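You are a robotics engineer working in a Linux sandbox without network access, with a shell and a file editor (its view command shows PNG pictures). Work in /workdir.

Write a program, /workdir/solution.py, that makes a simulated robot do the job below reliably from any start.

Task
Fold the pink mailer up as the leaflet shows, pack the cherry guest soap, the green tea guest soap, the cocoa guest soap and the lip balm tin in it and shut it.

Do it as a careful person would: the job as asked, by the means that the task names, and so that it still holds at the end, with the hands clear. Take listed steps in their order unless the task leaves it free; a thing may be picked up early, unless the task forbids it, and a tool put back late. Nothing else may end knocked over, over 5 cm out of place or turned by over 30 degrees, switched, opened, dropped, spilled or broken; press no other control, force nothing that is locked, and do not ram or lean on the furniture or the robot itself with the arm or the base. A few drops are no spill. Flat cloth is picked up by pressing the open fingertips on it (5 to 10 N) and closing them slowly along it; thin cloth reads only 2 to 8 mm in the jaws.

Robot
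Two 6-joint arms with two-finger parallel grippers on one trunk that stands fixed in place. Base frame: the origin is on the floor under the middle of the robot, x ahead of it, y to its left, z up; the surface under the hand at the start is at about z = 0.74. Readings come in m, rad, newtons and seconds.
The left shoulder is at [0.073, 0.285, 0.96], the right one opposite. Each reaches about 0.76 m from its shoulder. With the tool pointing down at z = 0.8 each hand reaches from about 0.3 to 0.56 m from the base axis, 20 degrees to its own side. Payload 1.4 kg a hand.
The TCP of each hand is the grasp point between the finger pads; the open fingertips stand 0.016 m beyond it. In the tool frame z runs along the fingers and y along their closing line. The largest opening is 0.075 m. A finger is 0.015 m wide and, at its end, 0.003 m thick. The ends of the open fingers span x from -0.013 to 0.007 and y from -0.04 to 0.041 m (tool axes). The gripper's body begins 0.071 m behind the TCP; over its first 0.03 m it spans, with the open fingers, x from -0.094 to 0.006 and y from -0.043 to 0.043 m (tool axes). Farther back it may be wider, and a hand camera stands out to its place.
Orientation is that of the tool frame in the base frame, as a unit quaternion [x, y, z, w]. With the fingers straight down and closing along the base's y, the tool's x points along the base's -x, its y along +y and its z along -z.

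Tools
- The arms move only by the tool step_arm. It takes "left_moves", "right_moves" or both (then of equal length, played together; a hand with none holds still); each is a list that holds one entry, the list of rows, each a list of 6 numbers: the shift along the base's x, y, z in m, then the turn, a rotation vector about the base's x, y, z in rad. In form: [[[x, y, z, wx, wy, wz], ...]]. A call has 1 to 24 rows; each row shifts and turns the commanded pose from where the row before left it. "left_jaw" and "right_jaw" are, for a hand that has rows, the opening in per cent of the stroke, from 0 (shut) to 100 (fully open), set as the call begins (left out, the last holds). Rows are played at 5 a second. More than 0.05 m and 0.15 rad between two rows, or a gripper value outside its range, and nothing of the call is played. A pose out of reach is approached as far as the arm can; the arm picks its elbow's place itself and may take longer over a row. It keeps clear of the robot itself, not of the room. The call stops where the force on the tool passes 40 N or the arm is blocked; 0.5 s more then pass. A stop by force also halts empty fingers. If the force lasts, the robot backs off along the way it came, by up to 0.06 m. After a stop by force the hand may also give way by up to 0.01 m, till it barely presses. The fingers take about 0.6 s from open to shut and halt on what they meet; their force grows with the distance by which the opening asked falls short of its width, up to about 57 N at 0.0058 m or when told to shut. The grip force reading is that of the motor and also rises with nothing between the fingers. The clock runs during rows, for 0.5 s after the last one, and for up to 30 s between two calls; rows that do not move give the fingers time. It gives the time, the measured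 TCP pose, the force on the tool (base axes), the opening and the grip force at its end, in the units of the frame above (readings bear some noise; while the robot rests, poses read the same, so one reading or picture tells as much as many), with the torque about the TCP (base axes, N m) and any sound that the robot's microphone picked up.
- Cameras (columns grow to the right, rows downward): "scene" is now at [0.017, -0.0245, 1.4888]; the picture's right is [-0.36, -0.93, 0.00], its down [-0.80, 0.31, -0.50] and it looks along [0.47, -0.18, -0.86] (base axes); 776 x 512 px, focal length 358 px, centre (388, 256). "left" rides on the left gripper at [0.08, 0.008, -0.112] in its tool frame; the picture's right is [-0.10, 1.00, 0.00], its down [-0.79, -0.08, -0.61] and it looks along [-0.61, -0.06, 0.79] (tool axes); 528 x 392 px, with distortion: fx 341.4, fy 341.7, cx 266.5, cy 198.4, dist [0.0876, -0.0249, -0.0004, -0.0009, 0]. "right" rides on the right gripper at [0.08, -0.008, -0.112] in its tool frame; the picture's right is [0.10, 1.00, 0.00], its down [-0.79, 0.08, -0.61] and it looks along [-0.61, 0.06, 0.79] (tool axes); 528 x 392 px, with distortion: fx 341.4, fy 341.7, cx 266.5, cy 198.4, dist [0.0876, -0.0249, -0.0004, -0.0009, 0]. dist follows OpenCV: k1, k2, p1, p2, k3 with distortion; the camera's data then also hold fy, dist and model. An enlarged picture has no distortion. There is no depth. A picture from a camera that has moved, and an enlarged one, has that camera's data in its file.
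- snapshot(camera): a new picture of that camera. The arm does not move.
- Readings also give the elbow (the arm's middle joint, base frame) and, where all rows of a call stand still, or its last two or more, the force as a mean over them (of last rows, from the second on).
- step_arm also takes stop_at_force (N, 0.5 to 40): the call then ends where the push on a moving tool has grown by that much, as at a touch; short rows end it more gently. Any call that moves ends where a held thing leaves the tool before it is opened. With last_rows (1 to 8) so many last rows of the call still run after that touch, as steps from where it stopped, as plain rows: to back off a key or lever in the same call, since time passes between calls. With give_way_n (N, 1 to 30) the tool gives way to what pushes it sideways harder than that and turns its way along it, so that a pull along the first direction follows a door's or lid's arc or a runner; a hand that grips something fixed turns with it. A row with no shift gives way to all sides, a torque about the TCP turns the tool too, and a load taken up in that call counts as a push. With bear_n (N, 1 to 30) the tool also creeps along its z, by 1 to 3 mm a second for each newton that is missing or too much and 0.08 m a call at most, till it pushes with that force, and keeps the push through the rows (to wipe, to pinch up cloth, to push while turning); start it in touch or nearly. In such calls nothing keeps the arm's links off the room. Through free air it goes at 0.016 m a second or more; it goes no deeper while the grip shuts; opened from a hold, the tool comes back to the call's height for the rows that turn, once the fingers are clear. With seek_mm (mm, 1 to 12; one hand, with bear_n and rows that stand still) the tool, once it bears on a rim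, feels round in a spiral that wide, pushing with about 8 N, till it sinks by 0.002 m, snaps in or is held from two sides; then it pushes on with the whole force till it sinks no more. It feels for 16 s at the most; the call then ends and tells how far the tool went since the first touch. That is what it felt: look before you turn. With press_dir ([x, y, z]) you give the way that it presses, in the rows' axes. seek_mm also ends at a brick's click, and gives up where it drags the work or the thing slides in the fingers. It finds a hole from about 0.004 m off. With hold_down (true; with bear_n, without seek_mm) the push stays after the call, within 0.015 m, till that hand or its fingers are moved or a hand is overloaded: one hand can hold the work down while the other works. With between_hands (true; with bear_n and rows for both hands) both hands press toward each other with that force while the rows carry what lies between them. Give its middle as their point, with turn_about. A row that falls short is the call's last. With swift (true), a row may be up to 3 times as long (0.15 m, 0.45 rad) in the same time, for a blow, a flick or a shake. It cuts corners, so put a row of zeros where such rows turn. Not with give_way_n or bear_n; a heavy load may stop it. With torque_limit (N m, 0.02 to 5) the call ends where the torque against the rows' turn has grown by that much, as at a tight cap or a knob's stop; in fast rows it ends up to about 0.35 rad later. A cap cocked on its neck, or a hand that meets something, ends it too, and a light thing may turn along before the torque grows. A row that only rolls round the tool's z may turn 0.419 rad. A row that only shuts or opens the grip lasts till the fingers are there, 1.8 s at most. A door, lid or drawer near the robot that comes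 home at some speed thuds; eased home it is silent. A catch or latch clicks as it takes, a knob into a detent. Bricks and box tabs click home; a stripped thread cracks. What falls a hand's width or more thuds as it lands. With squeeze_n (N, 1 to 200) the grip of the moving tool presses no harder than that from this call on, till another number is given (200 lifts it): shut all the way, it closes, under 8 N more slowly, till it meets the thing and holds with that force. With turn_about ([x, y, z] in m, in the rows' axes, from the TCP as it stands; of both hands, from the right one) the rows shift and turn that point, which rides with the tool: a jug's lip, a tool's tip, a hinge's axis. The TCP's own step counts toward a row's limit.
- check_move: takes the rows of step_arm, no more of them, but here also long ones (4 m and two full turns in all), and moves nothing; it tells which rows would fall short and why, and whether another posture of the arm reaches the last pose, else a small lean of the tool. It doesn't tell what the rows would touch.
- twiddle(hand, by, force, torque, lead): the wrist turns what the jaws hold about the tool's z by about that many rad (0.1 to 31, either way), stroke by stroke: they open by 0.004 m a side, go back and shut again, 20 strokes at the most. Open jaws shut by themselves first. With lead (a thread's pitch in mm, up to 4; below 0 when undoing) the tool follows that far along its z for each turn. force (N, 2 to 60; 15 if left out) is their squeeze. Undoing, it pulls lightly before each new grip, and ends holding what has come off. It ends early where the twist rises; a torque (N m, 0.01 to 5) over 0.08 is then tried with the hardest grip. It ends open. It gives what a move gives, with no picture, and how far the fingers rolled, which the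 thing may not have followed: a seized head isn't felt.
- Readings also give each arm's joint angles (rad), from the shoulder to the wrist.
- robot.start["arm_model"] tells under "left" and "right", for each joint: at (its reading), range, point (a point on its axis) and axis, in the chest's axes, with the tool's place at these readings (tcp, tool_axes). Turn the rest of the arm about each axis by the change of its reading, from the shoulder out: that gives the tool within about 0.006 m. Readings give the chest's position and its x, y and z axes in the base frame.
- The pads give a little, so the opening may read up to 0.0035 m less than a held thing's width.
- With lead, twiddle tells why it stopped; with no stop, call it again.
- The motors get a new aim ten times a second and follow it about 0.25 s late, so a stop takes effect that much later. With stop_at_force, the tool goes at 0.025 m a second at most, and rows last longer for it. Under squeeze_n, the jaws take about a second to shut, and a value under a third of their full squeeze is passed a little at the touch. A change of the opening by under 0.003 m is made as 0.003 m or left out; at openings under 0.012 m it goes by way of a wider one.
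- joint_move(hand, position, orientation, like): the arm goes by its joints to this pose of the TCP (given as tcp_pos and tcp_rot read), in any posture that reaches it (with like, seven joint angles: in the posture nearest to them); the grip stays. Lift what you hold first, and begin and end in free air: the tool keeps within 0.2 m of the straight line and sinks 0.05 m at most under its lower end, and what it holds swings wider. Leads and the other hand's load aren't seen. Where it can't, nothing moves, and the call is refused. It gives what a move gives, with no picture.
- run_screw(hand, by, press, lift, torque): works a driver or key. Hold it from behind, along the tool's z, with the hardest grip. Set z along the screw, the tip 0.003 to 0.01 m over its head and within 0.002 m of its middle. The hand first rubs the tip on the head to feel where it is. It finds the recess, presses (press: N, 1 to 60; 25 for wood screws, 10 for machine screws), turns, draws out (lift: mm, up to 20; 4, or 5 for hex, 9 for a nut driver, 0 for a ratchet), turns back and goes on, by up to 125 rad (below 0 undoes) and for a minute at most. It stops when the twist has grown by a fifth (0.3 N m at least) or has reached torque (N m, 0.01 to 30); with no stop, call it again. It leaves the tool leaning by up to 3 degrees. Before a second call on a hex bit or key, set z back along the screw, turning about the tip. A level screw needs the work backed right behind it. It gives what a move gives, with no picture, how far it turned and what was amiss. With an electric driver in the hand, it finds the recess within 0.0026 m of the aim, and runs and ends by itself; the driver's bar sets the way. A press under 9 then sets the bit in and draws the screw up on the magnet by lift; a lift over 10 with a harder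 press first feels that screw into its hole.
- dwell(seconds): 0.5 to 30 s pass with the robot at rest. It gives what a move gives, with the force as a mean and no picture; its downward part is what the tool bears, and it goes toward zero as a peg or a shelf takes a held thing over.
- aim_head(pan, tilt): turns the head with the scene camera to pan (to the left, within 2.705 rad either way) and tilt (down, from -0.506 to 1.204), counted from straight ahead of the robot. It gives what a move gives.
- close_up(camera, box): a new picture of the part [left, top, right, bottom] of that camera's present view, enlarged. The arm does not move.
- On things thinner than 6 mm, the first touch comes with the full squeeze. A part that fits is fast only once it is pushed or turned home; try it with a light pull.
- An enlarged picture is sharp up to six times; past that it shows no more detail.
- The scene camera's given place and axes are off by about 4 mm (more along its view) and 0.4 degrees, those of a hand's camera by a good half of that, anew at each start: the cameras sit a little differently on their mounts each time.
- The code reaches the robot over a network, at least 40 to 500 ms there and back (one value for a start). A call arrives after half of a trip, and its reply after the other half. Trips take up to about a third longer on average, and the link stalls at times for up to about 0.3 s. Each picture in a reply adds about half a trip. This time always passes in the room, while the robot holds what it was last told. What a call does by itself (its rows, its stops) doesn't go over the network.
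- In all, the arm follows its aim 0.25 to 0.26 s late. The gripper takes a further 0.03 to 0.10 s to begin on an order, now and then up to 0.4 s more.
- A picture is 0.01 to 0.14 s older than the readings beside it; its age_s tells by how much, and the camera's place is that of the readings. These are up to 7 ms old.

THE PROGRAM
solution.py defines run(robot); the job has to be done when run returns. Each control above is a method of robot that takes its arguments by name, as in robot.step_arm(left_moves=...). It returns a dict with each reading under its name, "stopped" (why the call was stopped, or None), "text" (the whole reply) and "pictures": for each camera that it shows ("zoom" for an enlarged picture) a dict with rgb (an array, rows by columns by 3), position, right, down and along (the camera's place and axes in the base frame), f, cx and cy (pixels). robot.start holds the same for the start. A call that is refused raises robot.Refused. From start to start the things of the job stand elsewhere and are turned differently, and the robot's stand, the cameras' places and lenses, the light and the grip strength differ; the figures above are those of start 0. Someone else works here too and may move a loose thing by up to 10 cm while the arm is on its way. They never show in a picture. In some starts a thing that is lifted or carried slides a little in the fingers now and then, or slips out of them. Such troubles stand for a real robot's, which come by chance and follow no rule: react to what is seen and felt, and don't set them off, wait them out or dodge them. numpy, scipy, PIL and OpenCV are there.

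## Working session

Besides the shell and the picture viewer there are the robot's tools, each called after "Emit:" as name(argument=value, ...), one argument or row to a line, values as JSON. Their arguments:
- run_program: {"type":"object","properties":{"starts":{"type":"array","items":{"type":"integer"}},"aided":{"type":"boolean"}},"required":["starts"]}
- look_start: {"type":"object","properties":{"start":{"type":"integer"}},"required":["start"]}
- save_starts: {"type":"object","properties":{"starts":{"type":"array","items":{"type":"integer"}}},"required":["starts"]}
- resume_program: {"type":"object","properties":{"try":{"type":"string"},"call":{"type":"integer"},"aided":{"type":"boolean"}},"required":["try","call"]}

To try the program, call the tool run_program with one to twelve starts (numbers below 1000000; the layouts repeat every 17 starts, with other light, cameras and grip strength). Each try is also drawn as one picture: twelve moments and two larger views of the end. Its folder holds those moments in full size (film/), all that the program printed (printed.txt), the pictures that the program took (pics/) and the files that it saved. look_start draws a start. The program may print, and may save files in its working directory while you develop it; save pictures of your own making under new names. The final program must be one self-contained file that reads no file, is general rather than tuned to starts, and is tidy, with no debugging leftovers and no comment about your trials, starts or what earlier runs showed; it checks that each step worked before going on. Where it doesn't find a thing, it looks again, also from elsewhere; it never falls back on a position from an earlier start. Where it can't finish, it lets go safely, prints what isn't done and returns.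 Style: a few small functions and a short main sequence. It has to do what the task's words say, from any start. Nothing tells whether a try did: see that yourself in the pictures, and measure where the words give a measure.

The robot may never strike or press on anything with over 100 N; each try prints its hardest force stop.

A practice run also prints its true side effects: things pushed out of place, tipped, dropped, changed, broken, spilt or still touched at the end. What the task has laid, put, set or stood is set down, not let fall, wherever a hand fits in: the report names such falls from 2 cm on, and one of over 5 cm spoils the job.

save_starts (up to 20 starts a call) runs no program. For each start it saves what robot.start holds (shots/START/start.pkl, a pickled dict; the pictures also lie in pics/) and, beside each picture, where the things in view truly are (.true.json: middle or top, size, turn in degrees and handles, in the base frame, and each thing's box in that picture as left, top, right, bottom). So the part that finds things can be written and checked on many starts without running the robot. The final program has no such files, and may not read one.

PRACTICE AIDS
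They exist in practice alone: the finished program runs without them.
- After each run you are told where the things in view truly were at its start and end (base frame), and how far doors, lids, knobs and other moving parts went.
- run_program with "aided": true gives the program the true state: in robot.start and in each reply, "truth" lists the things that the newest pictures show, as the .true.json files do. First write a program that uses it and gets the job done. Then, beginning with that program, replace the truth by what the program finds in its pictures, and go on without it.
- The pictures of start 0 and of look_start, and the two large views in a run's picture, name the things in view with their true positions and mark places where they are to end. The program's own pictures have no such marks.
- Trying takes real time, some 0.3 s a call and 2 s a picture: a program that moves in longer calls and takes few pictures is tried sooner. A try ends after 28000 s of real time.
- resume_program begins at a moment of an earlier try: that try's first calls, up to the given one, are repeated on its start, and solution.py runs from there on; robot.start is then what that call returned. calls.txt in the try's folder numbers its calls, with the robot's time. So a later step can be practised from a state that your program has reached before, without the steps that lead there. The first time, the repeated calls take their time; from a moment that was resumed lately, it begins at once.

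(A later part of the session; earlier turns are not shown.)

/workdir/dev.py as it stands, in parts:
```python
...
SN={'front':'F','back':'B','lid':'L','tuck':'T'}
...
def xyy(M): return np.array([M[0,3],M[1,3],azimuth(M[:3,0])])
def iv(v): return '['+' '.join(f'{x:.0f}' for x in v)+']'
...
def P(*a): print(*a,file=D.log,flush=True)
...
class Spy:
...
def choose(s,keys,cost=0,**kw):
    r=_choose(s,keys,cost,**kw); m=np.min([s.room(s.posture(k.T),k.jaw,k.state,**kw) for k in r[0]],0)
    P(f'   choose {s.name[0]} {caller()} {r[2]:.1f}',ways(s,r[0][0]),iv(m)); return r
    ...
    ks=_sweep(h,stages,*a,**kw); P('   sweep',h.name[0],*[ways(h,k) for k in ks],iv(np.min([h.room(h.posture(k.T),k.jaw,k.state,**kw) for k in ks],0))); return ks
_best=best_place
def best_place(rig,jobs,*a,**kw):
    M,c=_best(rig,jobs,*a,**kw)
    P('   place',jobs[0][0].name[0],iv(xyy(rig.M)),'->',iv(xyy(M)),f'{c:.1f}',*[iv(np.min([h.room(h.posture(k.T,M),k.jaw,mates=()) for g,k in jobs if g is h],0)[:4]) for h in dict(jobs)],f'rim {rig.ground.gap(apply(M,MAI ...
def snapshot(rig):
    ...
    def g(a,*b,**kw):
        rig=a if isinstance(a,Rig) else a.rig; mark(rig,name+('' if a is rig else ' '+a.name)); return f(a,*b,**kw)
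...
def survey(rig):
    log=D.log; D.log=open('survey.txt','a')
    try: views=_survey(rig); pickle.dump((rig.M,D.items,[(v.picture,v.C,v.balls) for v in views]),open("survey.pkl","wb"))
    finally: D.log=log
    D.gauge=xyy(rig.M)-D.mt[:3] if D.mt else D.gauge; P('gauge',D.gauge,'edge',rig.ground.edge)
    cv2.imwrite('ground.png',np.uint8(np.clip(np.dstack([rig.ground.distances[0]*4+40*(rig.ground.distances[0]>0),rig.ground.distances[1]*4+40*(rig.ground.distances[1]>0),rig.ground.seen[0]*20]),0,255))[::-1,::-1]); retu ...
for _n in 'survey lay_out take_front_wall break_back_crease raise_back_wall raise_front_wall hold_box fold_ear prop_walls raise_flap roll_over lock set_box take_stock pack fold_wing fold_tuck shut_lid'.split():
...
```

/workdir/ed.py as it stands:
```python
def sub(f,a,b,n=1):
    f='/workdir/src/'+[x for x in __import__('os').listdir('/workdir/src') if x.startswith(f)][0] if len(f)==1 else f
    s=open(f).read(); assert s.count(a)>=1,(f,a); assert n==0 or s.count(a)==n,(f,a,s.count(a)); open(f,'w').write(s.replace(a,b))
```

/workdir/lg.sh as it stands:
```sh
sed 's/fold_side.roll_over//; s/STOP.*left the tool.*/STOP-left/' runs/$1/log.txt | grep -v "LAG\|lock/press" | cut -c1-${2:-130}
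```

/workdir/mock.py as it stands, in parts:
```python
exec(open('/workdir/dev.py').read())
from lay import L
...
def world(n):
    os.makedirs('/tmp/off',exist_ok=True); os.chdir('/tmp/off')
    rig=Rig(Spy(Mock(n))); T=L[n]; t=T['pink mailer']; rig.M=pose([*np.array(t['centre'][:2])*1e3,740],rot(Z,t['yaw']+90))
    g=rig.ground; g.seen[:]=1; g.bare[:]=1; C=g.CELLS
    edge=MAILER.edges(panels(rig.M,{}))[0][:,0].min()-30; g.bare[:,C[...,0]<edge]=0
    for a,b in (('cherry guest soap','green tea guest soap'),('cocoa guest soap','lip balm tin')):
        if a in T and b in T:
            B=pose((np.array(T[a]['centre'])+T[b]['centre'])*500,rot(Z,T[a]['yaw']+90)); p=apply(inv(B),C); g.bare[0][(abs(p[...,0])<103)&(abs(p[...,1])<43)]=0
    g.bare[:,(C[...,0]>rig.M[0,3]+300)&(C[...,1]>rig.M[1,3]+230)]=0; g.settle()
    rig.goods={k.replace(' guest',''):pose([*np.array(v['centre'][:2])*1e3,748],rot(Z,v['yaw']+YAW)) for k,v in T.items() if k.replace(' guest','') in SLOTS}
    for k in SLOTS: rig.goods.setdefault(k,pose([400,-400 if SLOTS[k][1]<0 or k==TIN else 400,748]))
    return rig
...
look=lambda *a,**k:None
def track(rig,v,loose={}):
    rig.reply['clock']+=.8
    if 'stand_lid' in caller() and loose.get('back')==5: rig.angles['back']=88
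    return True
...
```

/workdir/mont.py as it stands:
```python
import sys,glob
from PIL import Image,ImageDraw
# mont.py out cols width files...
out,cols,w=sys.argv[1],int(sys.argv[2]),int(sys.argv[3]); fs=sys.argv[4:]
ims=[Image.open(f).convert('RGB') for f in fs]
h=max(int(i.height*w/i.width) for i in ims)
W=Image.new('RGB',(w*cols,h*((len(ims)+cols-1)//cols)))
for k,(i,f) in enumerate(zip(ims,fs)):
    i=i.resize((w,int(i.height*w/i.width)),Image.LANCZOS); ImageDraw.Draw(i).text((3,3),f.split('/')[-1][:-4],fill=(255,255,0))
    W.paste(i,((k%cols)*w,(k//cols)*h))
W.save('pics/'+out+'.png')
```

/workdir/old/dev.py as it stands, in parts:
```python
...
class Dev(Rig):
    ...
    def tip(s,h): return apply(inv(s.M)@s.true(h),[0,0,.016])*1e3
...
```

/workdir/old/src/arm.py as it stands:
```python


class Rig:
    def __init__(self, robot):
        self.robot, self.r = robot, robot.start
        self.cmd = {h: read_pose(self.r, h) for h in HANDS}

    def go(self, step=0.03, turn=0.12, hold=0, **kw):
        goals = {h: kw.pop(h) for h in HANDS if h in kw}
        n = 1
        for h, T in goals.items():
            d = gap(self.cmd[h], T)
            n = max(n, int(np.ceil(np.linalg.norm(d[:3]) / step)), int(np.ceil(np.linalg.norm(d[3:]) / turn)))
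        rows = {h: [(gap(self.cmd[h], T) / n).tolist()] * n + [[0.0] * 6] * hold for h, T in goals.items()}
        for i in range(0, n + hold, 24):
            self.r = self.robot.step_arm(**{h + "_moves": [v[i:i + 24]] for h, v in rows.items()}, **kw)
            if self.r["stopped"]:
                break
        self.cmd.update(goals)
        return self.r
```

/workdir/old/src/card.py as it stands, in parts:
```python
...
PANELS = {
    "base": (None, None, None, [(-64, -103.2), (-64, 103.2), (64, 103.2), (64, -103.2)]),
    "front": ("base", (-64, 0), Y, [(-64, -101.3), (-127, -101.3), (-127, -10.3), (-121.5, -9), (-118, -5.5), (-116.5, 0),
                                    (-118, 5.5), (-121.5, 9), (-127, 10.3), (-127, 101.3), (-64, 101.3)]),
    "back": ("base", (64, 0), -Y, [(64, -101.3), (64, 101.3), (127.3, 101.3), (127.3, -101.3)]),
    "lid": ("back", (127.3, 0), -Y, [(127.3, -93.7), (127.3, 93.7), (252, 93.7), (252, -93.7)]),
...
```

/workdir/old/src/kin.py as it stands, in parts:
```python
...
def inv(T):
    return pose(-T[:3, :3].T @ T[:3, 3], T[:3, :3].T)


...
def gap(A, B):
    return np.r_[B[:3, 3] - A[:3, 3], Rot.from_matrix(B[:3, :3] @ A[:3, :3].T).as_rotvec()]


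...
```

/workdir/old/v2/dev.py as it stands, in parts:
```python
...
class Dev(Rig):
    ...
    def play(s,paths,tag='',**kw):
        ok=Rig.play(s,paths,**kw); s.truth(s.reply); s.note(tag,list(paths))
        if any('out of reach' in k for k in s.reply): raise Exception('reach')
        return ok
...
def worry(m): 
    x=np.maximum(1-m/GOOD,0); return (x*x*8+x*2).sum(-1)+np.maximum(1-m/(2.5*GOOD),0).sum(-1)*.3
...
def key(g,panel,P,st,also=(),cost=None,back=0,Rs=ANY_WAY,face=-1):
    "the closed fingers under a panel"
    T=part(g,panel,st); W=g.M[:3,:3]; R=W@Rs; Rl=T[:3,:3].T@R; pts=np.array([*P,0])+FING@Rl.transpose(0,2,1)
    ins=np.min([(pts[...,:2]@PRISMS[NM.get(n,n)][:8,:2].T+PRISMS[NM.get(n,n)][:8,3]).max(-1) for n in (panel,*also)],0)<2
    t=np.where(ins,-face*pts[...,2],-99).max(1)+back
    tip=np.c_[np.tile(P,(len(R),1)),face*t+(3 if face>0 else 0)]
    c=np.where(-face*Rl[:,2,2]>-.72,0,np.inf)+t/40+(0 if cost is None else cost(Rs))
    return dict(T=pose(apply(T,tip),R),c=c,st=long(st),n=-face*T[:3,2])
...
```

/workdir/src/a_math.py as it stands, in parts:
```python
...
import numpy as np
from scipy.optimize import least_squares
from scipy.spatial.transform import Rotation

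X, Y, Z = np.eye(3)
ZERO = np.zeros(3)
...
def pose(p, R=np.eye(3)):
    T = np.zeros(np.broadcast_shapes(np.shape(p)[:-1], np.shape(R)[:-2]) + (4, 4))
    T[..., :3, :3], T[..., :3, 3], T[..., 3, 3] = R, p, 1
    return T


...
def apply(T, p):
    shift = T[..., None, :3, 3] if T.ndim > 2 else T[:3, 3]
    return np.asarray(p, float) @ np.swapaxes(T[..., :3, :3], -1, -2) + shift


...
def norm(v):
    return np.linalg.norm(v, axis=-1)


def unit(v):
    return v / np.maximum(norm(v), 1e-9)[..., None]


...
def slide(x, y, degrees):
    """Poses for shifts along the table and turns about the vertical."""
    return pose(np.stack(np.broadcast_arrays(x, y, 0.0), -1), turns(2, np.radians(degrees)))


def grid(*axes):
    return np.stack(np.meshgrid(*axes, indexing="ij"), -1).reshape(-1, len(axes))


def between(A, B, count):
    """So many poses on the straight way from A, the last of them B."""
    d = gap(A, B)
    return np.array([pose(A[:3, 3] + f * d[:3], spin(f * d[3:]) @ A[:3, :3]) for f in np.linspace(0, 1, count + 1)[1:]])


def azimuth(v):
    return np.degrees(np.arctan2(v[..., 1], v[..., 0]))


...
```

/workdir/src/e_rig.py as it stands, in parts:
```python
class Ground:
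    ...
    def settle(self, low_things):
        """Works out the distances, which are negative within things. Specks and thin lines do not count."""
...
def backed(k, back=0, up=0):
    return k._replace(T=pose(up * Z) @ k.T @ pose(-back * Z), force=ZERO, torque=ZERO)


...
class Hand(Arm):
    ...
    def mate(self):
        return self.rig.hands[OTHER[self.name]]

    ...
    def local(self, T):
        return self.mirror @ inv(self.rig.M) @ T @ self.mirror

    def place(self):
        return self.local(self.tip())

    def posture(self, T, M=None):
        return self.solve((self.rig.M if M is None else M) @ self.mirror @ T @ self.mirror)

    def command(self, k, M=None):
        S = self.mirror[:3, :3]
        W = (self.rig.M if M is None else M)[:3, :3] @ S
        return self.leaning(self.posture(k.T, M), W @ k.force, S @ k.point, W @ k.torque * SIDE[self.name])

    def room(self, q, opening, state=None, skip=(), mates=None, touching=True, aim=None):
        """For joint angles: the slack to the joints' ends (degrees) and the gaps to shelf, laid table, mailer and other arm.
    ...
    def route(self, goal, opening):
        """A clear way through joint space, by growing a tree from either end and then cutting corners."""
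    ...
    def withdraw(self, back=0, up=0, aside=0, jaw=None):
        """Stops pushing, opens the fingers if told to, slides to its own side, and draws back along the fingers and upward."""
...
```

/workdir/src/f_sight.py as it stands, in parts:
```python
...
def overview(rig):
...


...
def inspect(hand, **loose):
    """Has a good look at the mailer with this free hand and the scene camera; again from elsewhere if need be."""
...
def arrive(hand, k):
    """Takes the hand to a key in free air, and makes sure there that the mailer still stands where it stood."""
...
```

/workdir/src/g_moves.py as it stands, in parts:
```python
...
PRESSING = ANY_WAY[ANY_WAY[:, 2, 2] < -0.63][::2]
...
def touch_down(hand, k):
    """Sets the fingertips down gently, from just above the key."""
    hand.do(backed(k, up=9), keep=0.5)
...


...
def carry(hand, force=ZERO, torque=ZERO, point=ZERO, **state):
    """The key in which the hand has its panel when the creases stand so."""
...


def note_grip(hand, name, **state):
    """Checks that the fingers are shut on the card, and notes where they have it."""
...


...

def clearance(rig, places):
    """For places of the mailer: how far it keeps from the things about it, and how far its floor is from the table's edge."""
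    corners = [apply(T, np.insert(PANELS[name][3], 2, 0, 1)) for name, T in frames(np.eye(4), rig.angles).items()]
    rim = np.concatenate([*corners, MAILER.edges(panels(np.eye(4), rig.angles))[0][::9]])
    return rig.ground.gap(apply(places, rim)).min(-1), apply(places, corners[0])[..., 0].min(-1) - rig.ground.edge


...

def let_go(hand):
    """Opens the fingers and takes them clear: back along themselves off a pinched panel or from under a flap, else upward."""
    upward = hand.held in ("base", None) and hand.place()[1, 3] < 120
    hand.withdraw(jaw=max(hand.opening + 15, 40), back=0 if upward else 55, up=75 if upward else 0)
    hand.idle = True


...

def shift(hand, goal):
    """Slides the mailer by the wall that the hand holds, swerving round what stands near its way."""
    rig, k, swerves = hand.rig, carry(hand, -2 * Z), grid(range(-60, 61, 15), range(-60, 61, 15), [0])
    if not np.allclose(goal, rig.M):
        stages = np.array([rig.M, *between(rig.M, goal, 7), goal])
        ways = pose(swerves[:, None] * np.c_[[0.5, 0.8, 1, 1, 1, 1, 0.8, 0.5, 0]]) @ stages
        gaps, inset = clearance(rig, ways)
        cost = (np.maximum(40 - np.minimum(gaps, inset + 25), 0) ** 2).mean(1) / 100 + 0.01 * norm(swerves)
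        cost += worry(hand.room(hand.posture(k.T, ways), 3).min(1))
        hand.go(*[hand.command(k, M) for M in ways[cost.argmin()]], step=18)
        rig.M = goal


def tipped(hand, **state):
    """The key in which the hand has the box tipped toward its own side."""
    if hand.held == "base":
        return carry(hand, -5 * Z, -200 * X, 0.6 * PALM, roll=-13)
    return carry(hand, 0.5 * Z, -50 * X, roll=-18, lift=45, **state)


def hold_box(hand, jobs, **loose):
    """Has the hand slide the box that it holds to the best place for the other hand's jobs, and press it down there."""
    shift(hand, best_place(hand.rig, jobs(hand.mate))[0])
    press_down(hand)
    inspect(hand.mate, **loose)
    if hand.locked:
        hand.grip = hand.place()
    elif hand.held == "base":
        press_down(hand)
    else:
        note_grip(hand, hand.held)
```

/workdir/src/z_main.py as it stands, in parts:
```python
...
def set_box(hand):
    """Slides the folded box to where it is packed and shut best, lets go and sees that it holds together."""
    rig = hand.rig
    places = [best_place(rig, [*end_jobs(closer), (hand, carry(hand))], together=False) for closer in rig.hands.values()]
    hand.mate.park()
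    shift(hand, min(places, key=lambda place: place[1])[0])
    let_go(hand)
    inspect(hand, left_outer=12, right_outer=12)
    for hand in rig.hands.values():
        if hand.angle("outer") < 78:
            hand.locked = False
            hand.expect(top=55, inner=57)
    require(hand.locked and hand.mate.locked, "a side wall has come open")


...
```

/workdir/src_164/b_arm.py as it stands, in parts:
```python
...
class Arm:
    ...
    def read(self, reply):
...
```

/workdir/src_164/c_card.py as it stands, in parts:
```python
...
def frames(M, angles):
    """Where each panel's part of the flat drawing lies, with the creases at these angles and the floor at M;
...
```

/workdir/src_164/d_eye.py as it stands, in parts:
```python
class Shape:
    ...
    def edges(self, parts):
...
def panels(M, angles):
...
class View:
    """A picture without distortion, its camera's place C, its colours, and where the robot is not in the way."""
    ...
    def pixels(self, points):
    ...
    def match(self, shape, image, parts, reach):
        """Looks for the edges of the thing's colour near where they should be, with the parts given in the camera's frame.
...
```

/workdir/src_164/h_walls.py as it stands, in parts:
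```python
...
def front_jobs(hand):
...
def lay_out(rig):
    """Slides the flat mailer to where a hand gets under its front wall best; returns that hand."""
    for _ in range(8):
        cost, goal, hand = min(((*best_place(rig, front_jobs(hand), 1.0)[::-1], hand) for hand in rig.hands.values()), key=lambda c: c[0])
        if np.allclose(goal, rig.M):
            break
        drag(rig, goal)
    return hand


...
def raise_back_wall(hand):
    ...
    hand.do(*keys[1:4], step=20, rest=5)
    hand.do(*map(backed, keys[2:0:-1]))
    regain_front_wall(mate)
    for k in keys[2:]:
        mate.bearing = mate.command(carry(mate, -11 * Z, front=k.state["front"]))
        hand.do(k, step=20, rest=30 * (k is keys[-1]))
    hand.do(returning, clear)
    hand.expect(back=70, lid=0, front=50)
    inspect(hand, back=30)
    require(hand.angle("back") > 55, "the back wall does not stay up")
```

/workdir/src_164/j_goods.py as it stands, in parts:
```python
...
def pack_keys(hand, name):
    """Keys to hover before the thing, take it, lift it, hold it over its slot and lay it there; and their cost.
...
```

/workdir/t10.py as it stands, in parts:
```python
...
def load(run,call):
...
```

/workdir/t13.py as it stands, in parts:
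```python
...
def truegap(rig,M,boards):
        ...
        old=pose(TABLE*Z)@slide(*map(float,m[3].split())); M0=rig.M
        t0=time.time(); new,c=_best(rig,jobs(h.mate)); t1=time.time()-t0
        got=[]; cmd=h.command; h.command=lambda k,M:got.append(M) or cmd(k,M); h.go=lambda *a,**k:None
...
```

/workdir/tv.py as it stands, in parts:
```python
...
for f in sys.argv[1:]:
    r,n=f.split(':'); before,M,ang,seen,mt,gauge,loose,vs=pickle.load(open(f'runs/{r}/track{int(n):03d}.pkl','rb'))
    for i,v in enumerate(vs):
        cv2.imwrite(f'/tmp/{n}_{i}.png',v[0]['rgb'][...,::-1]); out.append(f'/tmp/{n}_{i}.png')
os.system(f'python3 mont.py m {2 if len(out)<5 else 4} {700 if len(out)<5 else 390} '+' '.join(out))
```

```bash
cd /workdir && python3 - <<'EOF'
from ed import sub
sub('a','''from scipy.optimize import least_squares
''','''from scipy.optimize import least_squares
from scipy.sparse import coo_matrix, csgraph
from scipy.spatial import KDTree
''')
s=open('src/g_moves.py').read()
old=s[s.index('def clearance('):s.index('def let_go(')]
new='''def slides(rig):
    """Places to which the mailer may be slid, with the cost of getting there past the things about it and of lying there;
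    and for each the number of the place before it on the way, which is negative for the present one."""
    moves, here = grid(range(-120, 200, 15), range(-150, 151, 15), range(-42, 43, 6)), [*rig.M[:2, 3], azimuth(rig.M[:3, 0])]
    places, start = pose(TABLE * Z) @ slide(*(here + moves).T), norm(moves).argmin()
    corners = [apply(T, np.insert(PANELS[name][3], 2, 0, 1)) for name, T in frames(np.eye(4), rig.angles).items()]
    rim = np.concatenate([*corners, MAILER.edges(panels(np.eye(4), rig.angles))[0][::9]])
    gaps, inset = rig.ground.gap(apply(places, rim)).min(1), apply(places, corners[0])[..., 0].min(1) - rig.ground.edge
    toll = 0.003 + (np.maximum(45 - np.minimum(gaps, inset + 20), 0) / 70) ** 4
    for hand in rig.hands.values():
        if hand.held:
            toll += 0.002 * worry(hand.room(hand.posture(carry(hand).T, places), 3, mates=()))
    i, j = KDTree(moves / [15, 15, 6]).query_pairs(1.8, output_type="ndarray").T
    steps = coo_matrix((norm((moves[i] - moves[j]) * [1, 1, 2.5]) * (toll[i] + toll[j]), (i, j)), (len(moves), len(moves)))
    cost, before = csgraph.dijkstra(steps, False, start, True)
    cost += 0.03 * np.maximum(40 - gaps, 0) + 0.4 * (np.maximum(min(20, gaps[start] + 12) - gaps, 0) + np.maximum(15 - inset, 0))
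    return places, cost + 99 * ((abs(here + moves - [410, 0, 0]) > [100, 999, 46]).any(1) & moves.any(1)), before


def best_way(rig, jobs, effort=0.3, together=True):
    """The way to the place where the mailer leaves the hands most room for these (hand, key) jobs; and the cost."""
    everywhere, cost, before = slides(rig)
    some = cost.argsort()[:1500]
    places, cost = everywhere[some], cost[some] + effort * (before[some] >= 0)
    for hand in dict(jobs):
        keys = [k for h, k in jobs if h is hand]
        mates = [(hand.mate.posture(carry(hand.mate).T, places), 3)] if together and hand.mate.held else ()
        rooms = [hand.room(hand.posture(k.T, places), k.jaw, mates=mates) for k in keys]
        cost += worry(np.min(rooms, 0))
        tips = apply(places @ hand.mirror, [k.T[:3, 3] for k in keys])
        cost += 0.4 * np.where(tips[..., 2] < TABLE + 5, np.maximum(rig.ground.edge + 20 - tips[..., 0], 0), 0).max(1)
    way = [some[cost.argmin()]]
    while before[way[0]] >= 0:
        way.insert(0, before[way[0]])
    return everywhere[way[1:]], cost.min()


def drag(rig, way):
    """Draws the flat mailer along the way, with a fingertip of each hand pressed on it; it follows about half as far."""
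    hands, keys, goal = list(rig.hands.values()), {}, way[-1]
    for hand in hands:
        k = key((30, 125, 2), PRESSING, -4 * Z)
        there = k._replace(T=hand.local(goal) @ k.T)
        keys[hand] = hand.choose([k, there], 4 * abs(PRESSING[:, 1, 2] + 0.2), mates=())[0][0]
    for hand in hands:
        arrive(hand, backed(keys[hand], up=30))
    for hand in hands:
        touch_down(hand, keys[hand])
    for hand, k in keys.items():
        keys[hand] = k._replace(T=hand.place(), force=k.force + 2 * unit(apply(hand.local(goal), k.T[:3, 3]) - k.T[:3, 3]))
    way = np.concatenate([between(A, B, 8 // len(way) + 1) for A, B in zip([rig.M, *way], way)])
    rig.play({hand: [hand.command(k, M) for M in way] for hand, k in keys.items()}, rest=1)
    rig.M = between(rig.M, goal, 2)[0]
    for hand in hands:
        hand.withdraw(up=40)
    if not track(rig, [*(look(rig, hand) for hand in hands), overview(rig)]):
        inspect(hands[0])


'''
s=s.replace(old,new)
old=s[s.index('def shift('):s.index('def tipped(')]
new='''def shift(hand, way):
    """Slides the mailer by the wall that the hand holds, and makes up for how far the hand trails."""
    if len(way):
        hand.go(*[hand.command(carry(hand, -2 * Z), M) for M in way], step=15)
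        hand.rig.M = way[-1]
        hand.do(carry(hand), keep=1, step=15)


'''
s=s.replace(old,new).replace('shift(hand, best_place(','shift(hand, best_way(')
open('src/g_moves.py','w').write(s)
sub('h','''        cost, goal, hand = min(((*best_place(rig, front_jobs(hand), 1.0)[::-1], hand) for hand in rig.hands.values()), key=lambda c: c[0])
        if np.allclose(goal, rig.M):
            break
        drag(rig, goal)
''','''        way, _, hand = min(((*best_way(rig, front_jobs(hand), 1.0), hand) for hand in rig.hands.values()), key=lambda plan: plan[1])
        if not len(way):
            break
        drag(rig, way)
''')
sub('h','''    inspect(hand, back=30)
''','''    inspect(hand, back=30)
    note_grip(mate, "front")
''')
sub('z','''    places = [best_place(rig,''','''    plans = [best_way(rig,''')
sub('z','''min(places, key=lambda place: place[1])[0]''','''min(plans, key=lambda plan: plan[1])[0]''')
s=open('dev.py').read()
s=s.replace('''_best=best_place
def best_place(rig,jobs,*a,**kw):
    M,c=_best(rig,jobs,*a,**kw)
''','''_best=best_way
def best_way(rig,jobs,*a,**kw):
    way,c=_best(rig,jobs,*a,**kw); M=way[-1] if len(way) else rig.M
''').replace('''f'rim {rig.ground.gap(apply(M,MAILER.edges(panels(np.eye(4),rig.angles))[0])).min():.0f}'); return M,c''','''"rim",iv(rig.ground.gap(apply(np.array([rig.M,*way]),MAILER.edges(panels(np.eye(4),rig.angles))[0])).min(1))); return way,c''')
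s=s.replace('''    cv2.imwrite('ground.png',np.uint8(np.clip(np.dstack([rig.ground.distances[0]*4+40*(rig.ground.distances[0]>0),rig.ground.distances[1]*4+40*(rig.ground.distances[1]>0),rig.ground.seen[0]*20]),0,255))[::-1,::-1]); return views''','''    return views''').replace(",'edge',rig.ground.edge","")
open('dev.py','w').write(s)
sub('mock.py','g.settle()','g.settle([pose(ZERO)])')
s=open('t13.py').read()
s=s[:s.index("        t0=time.time(); new,c")]+'''        t0=time.time(); way,c=_best(rig,jobs(h.mate)); t1=time.time()-t0; new=way[-1] if len(way) else M0
        P(m[1],m[2][0],iv(xyy(M0)),'old',iv(xyy(old)),m[4],iv([truegap(rig,M,boards) for M in [M0,*between(M0,old,6)]]),'new',iv(xyy(new)),f'{c:.1f}',iv([truegap(rig,M,boards) for M in way]),*[iv(np.min([g.room(g.posture(k.T,new),k.jaw,mates=()) for gg,k in jobs(h.mate) if gg is g],0)[:3]) for g in (h.mate,h)],f'{t1:.1f}s')
'''
open('t13.py','w').write(s)
EOF
time python3 t13.py 165_start220 165_start206 165_start209 165_start226 165_start212 165_start218 165_start222 165_start221
```

```text
## 165_start220
91 l [437 -133 -11] old [422 -103 -41] 1.2 [31 36 41 33 28 24 22] new [422 -118 -41] 1.7 [38 38 41 48 36] [14 155 23] [26 100 33] 0.8s
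128 l [452 -92 -44] old [377 -137 -2] 7.1 [9 11 22 37 42 35 31] new [392 -122 -2] 8.2 [33 37 37 38 37 39 44 42 43 47] [24 85 11] [34 119 75] 0.8s
182 r [392 -124 -3] old [392 -124 -3] 2.8 [43 43 43 43 43 43 43] new [392 -124 -3] 2.8 [] [37 79 26] [21 76 9] 1.0s
239 l [394 -123 -3] old [394 -123 -3] 0.4 [44 44 44 44 44 44 44] new [394 -123 -3] 0.4 [] [26 71 26] [50 99 17] 0.9s
## 165_start206
108 l [387 -58 -29] old [402 -43 -41] 0.9 [26 33 40 41 43 46 48] new [402 -43 -41] 1.1 [32 48] [19 136 26] [22 80 33] 0.6s
146 l [442 -14 -42] old [352 -29 0] 7.7 [72 53 36 19 15 16 17] new [352 -29 -0] 8.9 [47 57 41 34 34 36 29 36 31 17] [27 54 11] [43 77 20] 0.7s
202 r [371 -5 -2] old [386 -20 -2] 2.9 [8 9 11 14 16 18 21] new [371 -20 -2] 4.3 [22] [29 55 26] [26 70 10] 0.9s
298 l [382 -9 -4] old [382 -9 -4] 0.4 [36 36 36 36 36 36 36] new [382 -9 -4] 0.5 [] [28 57 26] [33 89 17] 1.1s
## 165_start209
107 l [401 -141 -4] old [401 -51 -40] 1.4 [28 16 29 43 36 44 50] new [401 -66 -40] 1.8 [37 48 62 57 51 63] [13 134 49] [24 89 33] 0.8s
146 l [430 -49 -42] old [370 -139 0] 3.1 [91 79 60 40 10 8 24] new [370 -154 -0] 6.9 [69 63 54 63 71 70 48 36 30 26] [14 62 11] [37 105 25] 0.8s
201 r [381 -124 -1] old [381 -139 -1] 2.6 [10 12 15 17 20 22 24] new [381 -139 -1] 4.6 [25] [35 69 26] [16 66 10] 0.9s
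259 l [389 -131 -6] old [404 -26 12] 1.5 [55 71 89 97 83 67 50] new [389 -131 -6] 0.4 [] [22 59 26] [57 110 20] 1.4s
## 165_start226
138 l [357 -111 -35] old [387 -51 -41] 1.1 [57 49 42 38 39 43 45] new [402 -66 -41] 1.1 [57 58 64] [14 133 49] [24 89 33] 0.7s
175 l [414 -56 -42] old [384 -131 0] 3.0 [82 71 54 37 12 3 16] new [354 -146 0] 7.6 [70 63 71 80 76 64 49 29 24 28] [12 50 6] [47 90 50] 0.5s
232 r [382 -122 -4] old [382 -122 2] 6.0 [6 6 6 7 7 8 8] new [382 -137 -4] 9.4 [21] [34 77 26] [19 70 5] 1.1s
291 l [386 -119 -2] old [401 -149 -14] 1.1 [65 61 58 55 52 49 45] new [386 -119 -2] 0.4 [] [24 66 26] [55 100 20] 0.9s
## 165_start212
137 l [381 -125 -30] old [396 -80 -42] 1.0 [23 30 37 45 53 61 57] new [396 -80 -42] 1.2 [36 55 58] [14 128 31] [24 81 33] 0.7s
176 l [405 -87 -49] old [345 -117 -13] 14.4 [79 62 49 34 20 31 22] new [345 -102 -13] 16.9 [68 66 46 30 27 26] [16 34 10] [27 81 16] 0.5s
236 r [342 -113 -14] old [372 -113 -8] 5.4 [26 27 27 28 28 28 29] new [357 -113 -14] 6.0 [29] [39 75 26] [14 51 6] 0.9s
295 l [360 -109 -4] old [360 -109 -4] 0.6 [30 30 30 29 29 29 29] new [360 -109 -4] 0.9 [] [21 37 26] [46 69 19] 1.0s
## 165_start218
88 l [424 -102 -24] old [439 -72 -42] 1.1 [24 32 40 39 33 32 35] new [454 -72 -42] 1.4 [39 45 36 41] [15 183 23] [19 129 33] 0.6s
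125 l [460 -68 -46] old [400 -98 -4] 3.3 [61 32 27 41 35 29 27] new [415 -83 -4] 3.9 [42 35 39 41 40 40 42] [33 104 11] [13 147 51] 0.5s
179 r [415 -89 -4] old [415 -89 -4] 2.5 [36 36 36 36 36 36 36] new [415 -89 -4] 2.5 [] [36 103 26] [29 94 10] 1.1s
238 l [415 -89 -5] old [415 -89 -5] 0.3 [36 36 36 36 36 36 36] new [415 -89 -5] 0.4 [] [29 88 26] [53 123 19] 1.3s
## 165_start222
74 r [467 53 23] old [482 23 29] 0.9 [49 54 60 57 53 49 45] new [467 23 29] 1.0 [55 45] [14 229 26] [27 99 33] 0.7s
112 r [507 15 30] old [417 45 0] 2.8 [39 39 40 43 48 51 48] new [417 45 0] 2.9 [48 44 44 47 46 48] [36 105 11] [25 146 74] 0.5s
165 l [439 37 1] old [439 37 1] 3.6 [51 51 51 51 51 51 51] new [439 37 1] 3.6 [] [36 118 26] [37 115 8] 0.8s
223 r [437 39 0] old [437 39 0] 0.3 [50 50 50 50 50 50 50] new [437 39 0] 0.3 [] [31 115 26] [50 141 20] 1.0s
## 165_start221
92 l [433 -171 -10] old [403 -156 -28] 1.1 [28 25 23 22 22 22 22] new [388 -171 -34] 1.5 [44 47 39 46] [13 140 29] [21 63 33] 0.6s
130 l [440 -132 -26] old [380 -192 -2] 4.5 [-2 4 11 19 28 38 26] new [365 -177 4] 11.6 [13 28 43 46 39 33 35 37] [14 63 11] [45 95 66] 0.5s
184 r [392 -176 -2] old [392 -176 -2] 2.2 [34 34 34 34 34 35 35] new [392 -176 -2] 2.3 [] [40 84 26] [19 71 10] 1.3s
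243 l [394 -177 -3] old [394 -177 -3] 0.5 [44 44 44 44 44 44 44] new [394 -177 -3] 0.5 [] [16 72 26] [50 109 23] 0.9s
real	0m29.199s
user	0m21.701s
sys	0m3.561s
```

```bash
cd /workdir && grep -n "===\|RETRY" runs/165_start209/log.txt | tail -12; cat > t15.py <<'EOF'
exec(open('t10.py').read().split("if __name__")[0])
run='165_start209'
sts=pickle.load(open(f'runs/{run}/states.pkl','rb'))
for call in sorted(sts)[-6:-3]:
    rig,st=load(run,call); vars(rig.ground).update(pickle.load(open(f'/tmp/ground_{run}.pkl','rb')))
    h=rig.hands['right']; ks,c=pack_keys(h,'cocoa soap'); t0=time.time()
    try: P(call,iv(h.tip()[:3,3]),c,len(h.route(h.posture(ks[0].T),70)),time.time()-t0)
    except Trouble as e: P(call,e)
EOF
python3 t15.py
```

```text
282:RETRY Trouble: the right hand finds no clear way. attempt pack_goods pack arrive travel route require
283:=== 365 TROUBLE t=599 real=1248
288:RETRY The right hand is not clear: the right hand finds no clear way. clear_hands park travel route require
289:=== 372 TROUBLE t=609 real=1271
290:=== 373 take_stock t=609 real=1274
292:RETRY Trouble: the right hand finds no clear way. attempt pack_goods find view_from travel route require
293:=== 376 TROUBLE t=615 real=1283
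297:=== 383 take_stock t=629 real=1296
299:=== 389 pack t=635 real=1305
303:RETRY Trouble: the right hand finds no clear way. attempt pack_goods pack pick travel route require
304:=== 389 TROUBLE t=635 real=1309
328:=== 390 FAILED t=635 real=1312
   choose r pack_keys 1.9 20>6 [50 128 18 16 99]
372 [413 -495 804] 1.9054347250243457 1 0.003916025161743164
   choose r pack_keys 1.9 20>6 [50 128 18 16 99]
373 [413 -495 804] 1.9054347250243457 1 0.004282474517822266
   choose r pack_keys 1.9 20>4 [47 128 18 17 99]
376 [412 -495 803] 1.8904452071194466 1 0.0037119388580322266
```

```bash
cd /workdir && cat src/k_lid.py; bash lg.sh 165_start221 170 | sed -n '/fold_wing/,$p' | cut -c1-170 | head -150
```

```text
TUCK_GRIPS = grid([283], [-25, 0, 25], range(170, 241, 10), [1, -1])
TUCK_GRIPS = pinch(TUCK_GRIPS[:, :2], *TUCK_GRIPS[:, 2:].T)
TUCK_FOLD = [dict(tuck=tuck, lid=lid) for tuck, lid in ((8, 0), (35, 2), (60, 3), (85, 3))]


def hold_tuck(hand, states):
    """Takes the tuck from above and presses the box down through the upright lid."""
    if hand.held != "tuck":
        take(hand, "tuck", TUCK_GRIPS, states)
    hand.bear(carry(hand, -9 * Z, **states[0]))
    hand.expect(**states[0])


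def fold_wing(hand):
    """Overfolds a wing so far that it stays just short of square, and will rub on the side wall."""
    for last in (142, 151, 160):
        first = hand.angle("wing")
        push_round(hand, "wing", [(angle, 189, 91.4 + out, push, off, 0) for angle, out, push, off in (
            (first, 44, 0, 10), (first + 22, 44, 2.5, 0), (max(55, first + 30), 44, 2.5, 0), (max(88, first + 40), 44, 2.5, 0),
            (122, 42, 2, 0), (last, 40, 2, 0))], 4)
        inspect(hand, wing=20)
        if hand.angle("wing") > 77:
            return
    raise Trouble(f"the {hand.name} wing does not stay in")


def fold_tuck(hand):
    """Bends the tuck forward and holds it so that its crease sets."""
    hand.bearing = None
    hand.do(*[carry(hand, [1.5, 0, -6], -130 * Y, 32 * Z, **state) for state in TUCK_FOLD[1:]], step=20, rest=12)
    hand.do(carry(hand, tuck=50, lid=0), step=20)
    hand.expect(tuck=50, lid=0)
    let_go(hand)


def vee(lid, tuck, pitch, along, more, down):
    """One finger behind the lid and one on the tuck, this far along it: they squeeze the two to a wedge and carry it."""
    def way(angle):
        return rot(-Y, angle) @ Z

    top, out = np.array([64, 0, 64.8]) + 123.7 * way(lid), along * way(lid + tuck) + 1.5 * way(lid + tuck - 90)
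    across = way(90 + pitch)
    jaw = max((out @ way(lid + 90) + 1.5) / (across @ way(lid + 90)), out @ across + 1.5) + more
    return key(top + out - across * jaw / 2, tilt(-90, pitch), [-0.3 * down * (lid > 5), 0, -down], jaw=jaw, lid=lid, tuck=tuck)


def closing_keys(lid=0, tuck=0):
    """The tuck is bent back just enough for its edge to pass inside the front wall: its spring is what keeps the lid shut."""
    return [vee(max(a, lid), max(b, tuck), *row) for a, b, *row in (
        (0, 52, 18, 42, 14, 0), (0, 90, 16, 42, 18, 2), (3, 118, 14, 44, 18, 4), (7, 122, 16, 44, 8, 3), (16, 124, 20, 44, 0, 3),
        (28, 124, 20, 44, 0, 3), (40, 124, 22, 42, 0, 3), (52, 124, 26, 38, 0, 3), (60, 124, 28, 32, 0, 3), (67, 116, 28, 26, 0, 3),
        (75, 112, 20, 22, 0, 3))]


def pressing_keys():
    return [key((u, 0, z), tilt(-90, 8), -down * Z, 30 * Y, jaw=60, lid=85, tuck=92)
            for u, z, down in ((-30, 95, 0), (-36, 80, 3), (-36, 66, 6), (-36, 66, 14))]


def shut_lid(hand):
    """Leads the lid down, unless the tuck is in already, and holds it shut while its crease sets."""
    lid = hand.angle("lid")
    keys = (closing_keys(lid, hand.angle("tuck")) if lid < 70 else []) + pressing_keys()
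    arrive(hand, backed(keys[0], 22)._replace(jaw=42))
    for k in keys:
        hand.do(k, jaw=k.jaw, step=12, rest=35 if k is keys[-1] else 1, squeeze_n=200)
    hand.expect(lid=88, tuck=90, wing=90)
    hand.mate.expect(wing=90)
    hand.withdraw(up=70)
    inspect(hand, lid=20)
    require(hand.angle("lid") > 84, "the lid does not stay shut")


def lid_cost(hand):
    return worry(np.min([hand.room(hand.posture(k.T), k.jaw, mates=()) for k in closing_keys()], 0))


def end_jobs(closer):
    """What both hands do at the folded box, and what this one does to shut it."""
    def at_tuck(hand, state, v, heading):
        return hand, Key(hand.panel("tuck", **state) @ pinch((283, v), heading, -1), ZERO, ZERO, ZERO, 3, {})

    return [(hand, key((29, 44, z), tilt(-90, 20, 0))) for hand in (closer, closer.mate) for z in (8, 100)] + \
           [at_tuck(closer, state, 0, 195) for state in TUCK_FOLD[::3]] + [at_tuck(closer.mate, TUCK_FOLD[0], 25, 225)] + \
           [(closer, k) for k in closing_keys()[::3]]


def close_box(rig):
    closer = min(rig.hands.values(), key=lid_cost)
    for hand in (closer, closer.mate):
        if hand.angle("wing") < 75 and hand.angle("lid") < 30:
            if hand.held:
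                let_go(hand)
            hand.park()
            hold_tuck(hand.mate, TUCK_FOLD if hand.mate is closer else TUCK_FOLD[:1])
            fold_wing(hand)
    if closer.mate.held:
        let_go(closer.mate)
    closer.mate.park()
    if closer.angle("tuck") < 35 and closer.angle("lid") < 30:
        hold_tuck(closer, TUCK_FOLD)
        fold_tuck(closer)
    shut_lid(closer)
=== 383 fold_wing right t=619 real=1263
   sweep r 50>-100 60>-100 60>-100 60>-100 60>-100 60>-100 60>-100 60>-100 60>-100 60>-100 60>-100 60>-100 [25 134 78 10 41]
386 track  216/0.86 moved [5 -3 0] err [-0.5  0.5  0.1]  
387 fold_wing/push_round r[40 65 126]P[1 -2 0] rw=146 T=4
388 fold_wing/push_round r[40 65 126]P[1 -2 0] 
389 fold_wing/push_round r[38 144 174]P[-1 3 1] rw=84
392 track  231/0.87 moved [-0 -1 -0] err [-0.8 -0.  -0.1] rw85(84) 
393 let_go/withdraw l[60 -19 225]P[0 -0 -1]w2.1/57 L=1
394 let_go/withdraw l[60 -19 225]P[0 -0 -1]w40.0/0 T=1
395 let_go/withdraw l[58 29 238]P[-0 1 2]w40.0/0 
   choose r hold_tuck/take 1.4 12>-55 [10 50 150 63 99]
402 track  225/0.86 moved [1 -0 0] err [ 0.  -0.3  0.1]  
403 hold_tuck/take r[64 23 227]P[1 -0 -3]w44.6/0 
404 hold_tuck/take r[63 24 226]P[1 0 -2]w2.1/57 L=-1 T=8 cherr[427 -34 752 248 0] green[369 -54 752 244 0]
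405 close_box/hold_tuck r[60 23 224]P[1 -0 -10]w2.1/57 
=== 405 fold_wing left t=656 real=1338
   sweep l 70>-60 70>-60 70>-60 70>-60 70>-60 70>-60 70>-60 70>-60 70>-60 70>-60 70>-60 70>-60 [26 154 73 16 87]
408 track  197/0.92 moved [0 -1 -1] err [-0.6 -0.8 -0.5]  
409 fold_wing/push_round l[35 66 128]P[3 -3 -0] L=2 lw=147 T=3
410 fold_wing/push_round l[35 66 128]P[3 -3 -0] 
411 fold_wing/push_round l[21 146 166]P[-1 1 0] lw=85
414 track  312/0.85 moved [-2 -1 0] err [-1.1 -1.6  0. ] lw83(85) T9(3) 
416 close_box/hold_tuck r[49 22 224]P[1 0 -10]w2.1/57 L=4
=== 416 fold_tuck right t=675 real=1392
417 close_box/fold_tuck r[19 23 188]P[-0 0 -2]w2.1/57 T=86 M[381 -68 -17 0]
418 close_box/fold_tuck r[19 23 188]P[-0 0 -2]w2.1/57 
419 close_box/fold_tuck r[34 19 211]P[-0 1 -2]w2.1/58 T=47 M[391 -67 -16 0] cherr[436 -29 752 249 0] green[378 -50 752 245 0] cocoa[406 -121 752 76 0] lip b[353 -111 752 
420 let_go/withdraw r[33 19 211]P[0 -0 -0]w2.1/56 
421 let_go/withdraw r[33 18 211]P[1 -0 -0]w40.0/0 L=1
422 let_go/withdraw r[-8 30 238]P[-3 1 2]w40.0/0 
=== 422 shut_lid right t=687 real=1422
426 track  218/0.85 moved [12 5 1] err [ 0.3 -0.4 -0.4]  
430 track  161/0.81 moved [-0 1 0] err [-0.   0.2 -0.3]  
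431 close_box/shut_lid r[54 -3 227]P[1 0 -2]w49.0/0 
432 close_box/shut_lid r[50 -2 206]P[2 0 -5]w63.0/0 L=5 T=72
433 close_box/shut_lid r[42 -2 180]P[2 0 -6]w63.0/0 L=10 T=104
434 close_box/shut_lid r[30 -2 164]P[1 0 -2]w51.1/0 B=91 L=12 T=121
435 close_box/shut_lid r[15 -2 156]P[1 -0 -3]w40.0/0 L=16 T=123
436 close_box/shut_lid r[6 -1 146]P[0 0 0]w40.5/2 L=23 T=125 STOP-left
437 close_box/shut_lid l[-198 374 189]P[-0 0 1] r[3 -2 144]P[-1 0 -4]w39.1/4 
438 close_box/shut_lid r[-15 -2 127]P[1 0 -4]w39.1/2 rw=87 L=39 lw=87 T=121
439 close_box/shut_lid r[-27 -1 108]P[0 0 -2]w38.4/3 L=53
440 close_box/shut_lid r[-30 -0 103]P[0 0 0]w32.9/4 L=58 T=127 M[389 -66 -16 0] STOP-left
441 close_box/shut_lid l[-198 374 189]P[-0 0 1] r[-31 -1 101]P[-0 0 -2]w33.1/4 
442 close_box/shut_lid r[-35 -1 98]P[-1 -0 -3]w33.1/5 L=61 M[387 -66 -16 0]
443 close_box/shut_lid r[-43 0 82]P[1 0 -4]w39.8/4 rw=89 L=72 lw=89 T=105
444 close_box/shut_lid r[-59 -1 94]P[-0 0 -0]w59.8/0 L=69 T=103 green[374 -49 752 245 0] lip b[349 -111 752 13 0]
445 close_box/shut_lid r[-67 -2 77]P[-0 0 -2]w59.8/1 L=79 T=98
446 close_box/shut_lid r[-68 -2 59]P[-1 1 -4]w59.8/0 L=90 T=90
447 close_box/shut_lid r[-70 -2 56]P[-2 1 -12]w60.0/2 
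448 close_box/shut_lid r[-70 -2 56]P[-2 1 -12]w60.0/2 
449 shut_lid/withdraw r[-70 2 119]P[-1 -0 4]w59.8/0 
452 track  173/0.67 195/0.69 moved [-2 1 0] err [2.3 0.2 0. ] L83(91) 
RETRY Trouble: the lid does not stay shut. attempt close_box shut_lid require
=== 452 TROUBLE t=726 real=1502
=== 455 take_stock t=730 real=1506
458 track  384/0.93 285/0.93 moved [-3 -1 -0] err [-0.6 -1.2 -0.1] rw90(89) L91(91) lw76(89) T85(89) 
=== 459 shut_lid right t=736 real=1513
462 track  158/0.95 moved [0 0 -0] err [-0.2 -1.  -0.2] lw76(89) 
463 close_box/shut_lid r[-61 -5 97]P[1 0 -3]w59.8/0 
464 close_box/shut_lid r[-68 1 74]P[-0 0 -2]w59.8/0 
465 close_box/shut_lid r[-73 2 58]P[0 0 -4]w59.8/0 
466 close_box/shut_lid r[-75 2 57]P[-1 0 -13]w59.8/0 
467 close_box/shut_lid r[-75 2 57]P[-1 0 -13]w59.8/1 
468 shut_lid/withdraw r[-75 5 119]P[-1 -0 4]w59.8/0 
471 track  199/0.70 moved [2 1 0] err [1.6 0.1 0.1] L84(91) 
RETRY Trouble: the lid does not stay shut. attempt close_box shut_lid require
=== 471 TROUBLE t=754 real=1539
=== 474 take_stock t=758 real=1543
477 track  241/0.76 281/0.93 moved [-2 -1 -0] err [-0.8 -1.2 -0.1] rw90(89) L89(91) lw75(89) T86(89) 
=== 478 shut_lid right t=763 real=1551
481 track  173/0.96 moved [1 0 -0] err [-0.2 -1.2 -0.2] lw75(89) 
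482 close_box/shut_lid r[-62 -4 96]P[1 0 -2]w59.8/0 
483 close_box/shut_lid r[-68 1 74]P[0 0 -2]w59.8/0 
484 close_box/shut_lid r[-74 3 58]P[0 -0 -5]w59.8/0 
485 close_box/shut_lid r[-75 3 57]P[-1 0 -12]w59.8/1 
486 close_box/shut_lid r[-75 3 57]P[-1 0 -12]w59.8/1 
487 shut_lid/withdraw r[-76 6 120]P[-1 -0 3]w59.8/0 
490 track  197/0.69 moved [2 1 0] err [1.7 0.1 0.1] L83(91) 
RETRY Trouble: the lid does not stay shut. attempt close_box shut_lid require
=== 490 TROUBLE t=782 real=1580
=== 493 take_stock t=786 real=1584
496 track  241/0.76 moved [-2 -1 -0] err [-0.3 -0.9 -0.1] rw90(89) L88(91) lw90(89) T87(89) 
=== 497 shut_lid right t=791 real=1591
500 track  197/0.98 moved [1 0 -0] err [ 0.4 -0.9 -0.2]  
501 close_box/shut_lid r[-62 -3 95]P[1 0 -1]w59.8/0 
502 close_box/shut_lid r[-69 1 74]P[-0 0 -1]w59.8/0 
503 close_box/shut_lid r[-73 3 58]P[0 -0 -4]w59.8/0 
504 close_box/shut_lid r[-74 3 56]P[-1 0 -13]w59.8/1 
505 close_box/shut_lid r[-74 3 56]P[-1 0 -13]w59.8/1 
506 shut_lid/withdraw r[-74 6 120]P[-1 -0 3]w59.8/0 
509 track  188/0.69 moved [2 0 -0] err [ 2.  -0.8 -0.3] L88(91) 
LEFT [] {'right_front_ear': 90, 'left_front_ear': 90, 'front': 89, 'right_outer': 90, 'right_top': 90, 'right_inner': 89, 'left_outer': 90, 'left_top': 90, 'left_inner': 
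=== 511 END t=813 real=1622
```

```bash
cd /workdir && cat > t16.py <<'EOF'
exec(open('/workdir/dev.py').read())
out=[]
for f in sys.argv[1:]:
    r,n=f.split(':'); before,M,ang,seen,mt,gauge,loose,vs=pickle.load(open(f'runs/{r}/track{int(n):03d}.pkl','rb'))
    P({SN[k]:round(v) for k,v in ang.items()})
    for i,v in enumerate(vs):
        w=View(*v); im=v[0]['rgb'][...,::-1].copy()
        parts=inv(w.C)@panels(M,ang); k,_,n_=w.match(MAILER,w.pink,parts,3); pts=MAILER.edges(parts)[0]
        for p in w.pixels(pts[k]): cv2.circle(im,tuple(map(int,p)),2,(0,255,0),-1)
        cv2.imwrite(f'/tmp/{n}_{i}.png',im); out.append(f'/tmp/{n}_{i}.png')
os.system(f'python3 mont.py m 2 700 '+' '.join(out))
EOF
python3 t16.py 165_start221:452 165_start221:458; grep -h -B1 -A0 "^LEFT" runs/16[25]_start*/log.txt | grep track | cut -c1-120
```

```text
{'F': 88, 'B': 92, 'L': 83, 'T': 90, 'lfe': 90, 'lbe': 90, 'lo': 90, 'lt': 89, 'li': 93, 'lw': 90, 'rfe': 90, 'rbe': 90, 'ro': 89, 'rt': 88, 'ri': 92, 'rw': 90}
{'F': 90, 'B': 92, 'L': 91, 'T': 85, 'lfe': 90, 'lbe': 90, 'lo': 88, 'lt': 88, 'li': 92, 'lw': 76, 'rfe': 90, 'rbe': 90, 'ro': 92, 'rt': 88, 'ri': 92, 'rw': 90}
465 track  202/0.78 moved [-1 0 0] err [ 1.8 -1.1 -0.2] L96(91) 
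458 track  274/0.65 302/0.73 moved [-1 -0 -0] err [-1.1 -0.9  0.6] L91(91) 
494 track  281/0.81 278/0.81 moved [-3 1 0] err [ 1.4 -0.6  0. ] rt88(94) ri92(86) L90(91) 
455 track  289/0.67 moved [-1 -0 0] err [ 1.6  0.1 -0.3] L89(91) 
428 track  204/0.76 290/0.81 moved [-1 1 -0] err [ 1.4 -0.3 -0.5] L93(91) 
467 track  218/0.81 moved [-3 -0 0] err [ 0.4 -0.1 -0.2] L86(91) 
540 track  218/0.75 moved [-1 0 0] err [ 0.6 -1.6  0.5] lt88(80) li92(100) L88(91) 
460 track  256/0.69 257/0.68 moved [-1 -0 0] err [ 0.3 -1.3 -0.1] L91(91) 
443 track  295/0.81 moved [0 0 0] err [1.6 0.9 0.9] L88(91) 
449 track  125/0.68 moved [2 -1 0] err [-0.2 -2.9  0.3] L87(91) 
529 track  262/0.79 260/0.80 moved [1 1 -0] err [ 0.5  0.9 -0.8] L90(91) 
551 track  193/0.77 199/0.86 moved [0 -1 0] err [ 0.1 -2.4  0.5] L94(91) 
433 track  247/0.78 moved [-1 0 0] err [0.5 0.7 0.5] L88(91) 
449 track  316/0.67 moved [-3 0 0] err [1.2 0.  0.5] L90(91) 
453 track  347/0.73 moved [-3 -1 0] err [ 0.1 -1.7 -0.2] L89(91) 
446 track  334/0.64 308/0.71 moved [-3 -0 -0] err [-0.1 -1.1 -0.2] L90(91) 
509 track  188/0.69 moved [2 0 -0] err [ 2.  -0.8 -0.3] L88(91) 
456 track  189/0.70 243/0.84 moved [-6 -1 -0] err [ 0.3 -0.7 -0.5] L92(91) 
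515 track  223/0.77 220/0.92 moved [-3 2 0] err [ 0.8 -0.7  0.3] L90(91) 
```

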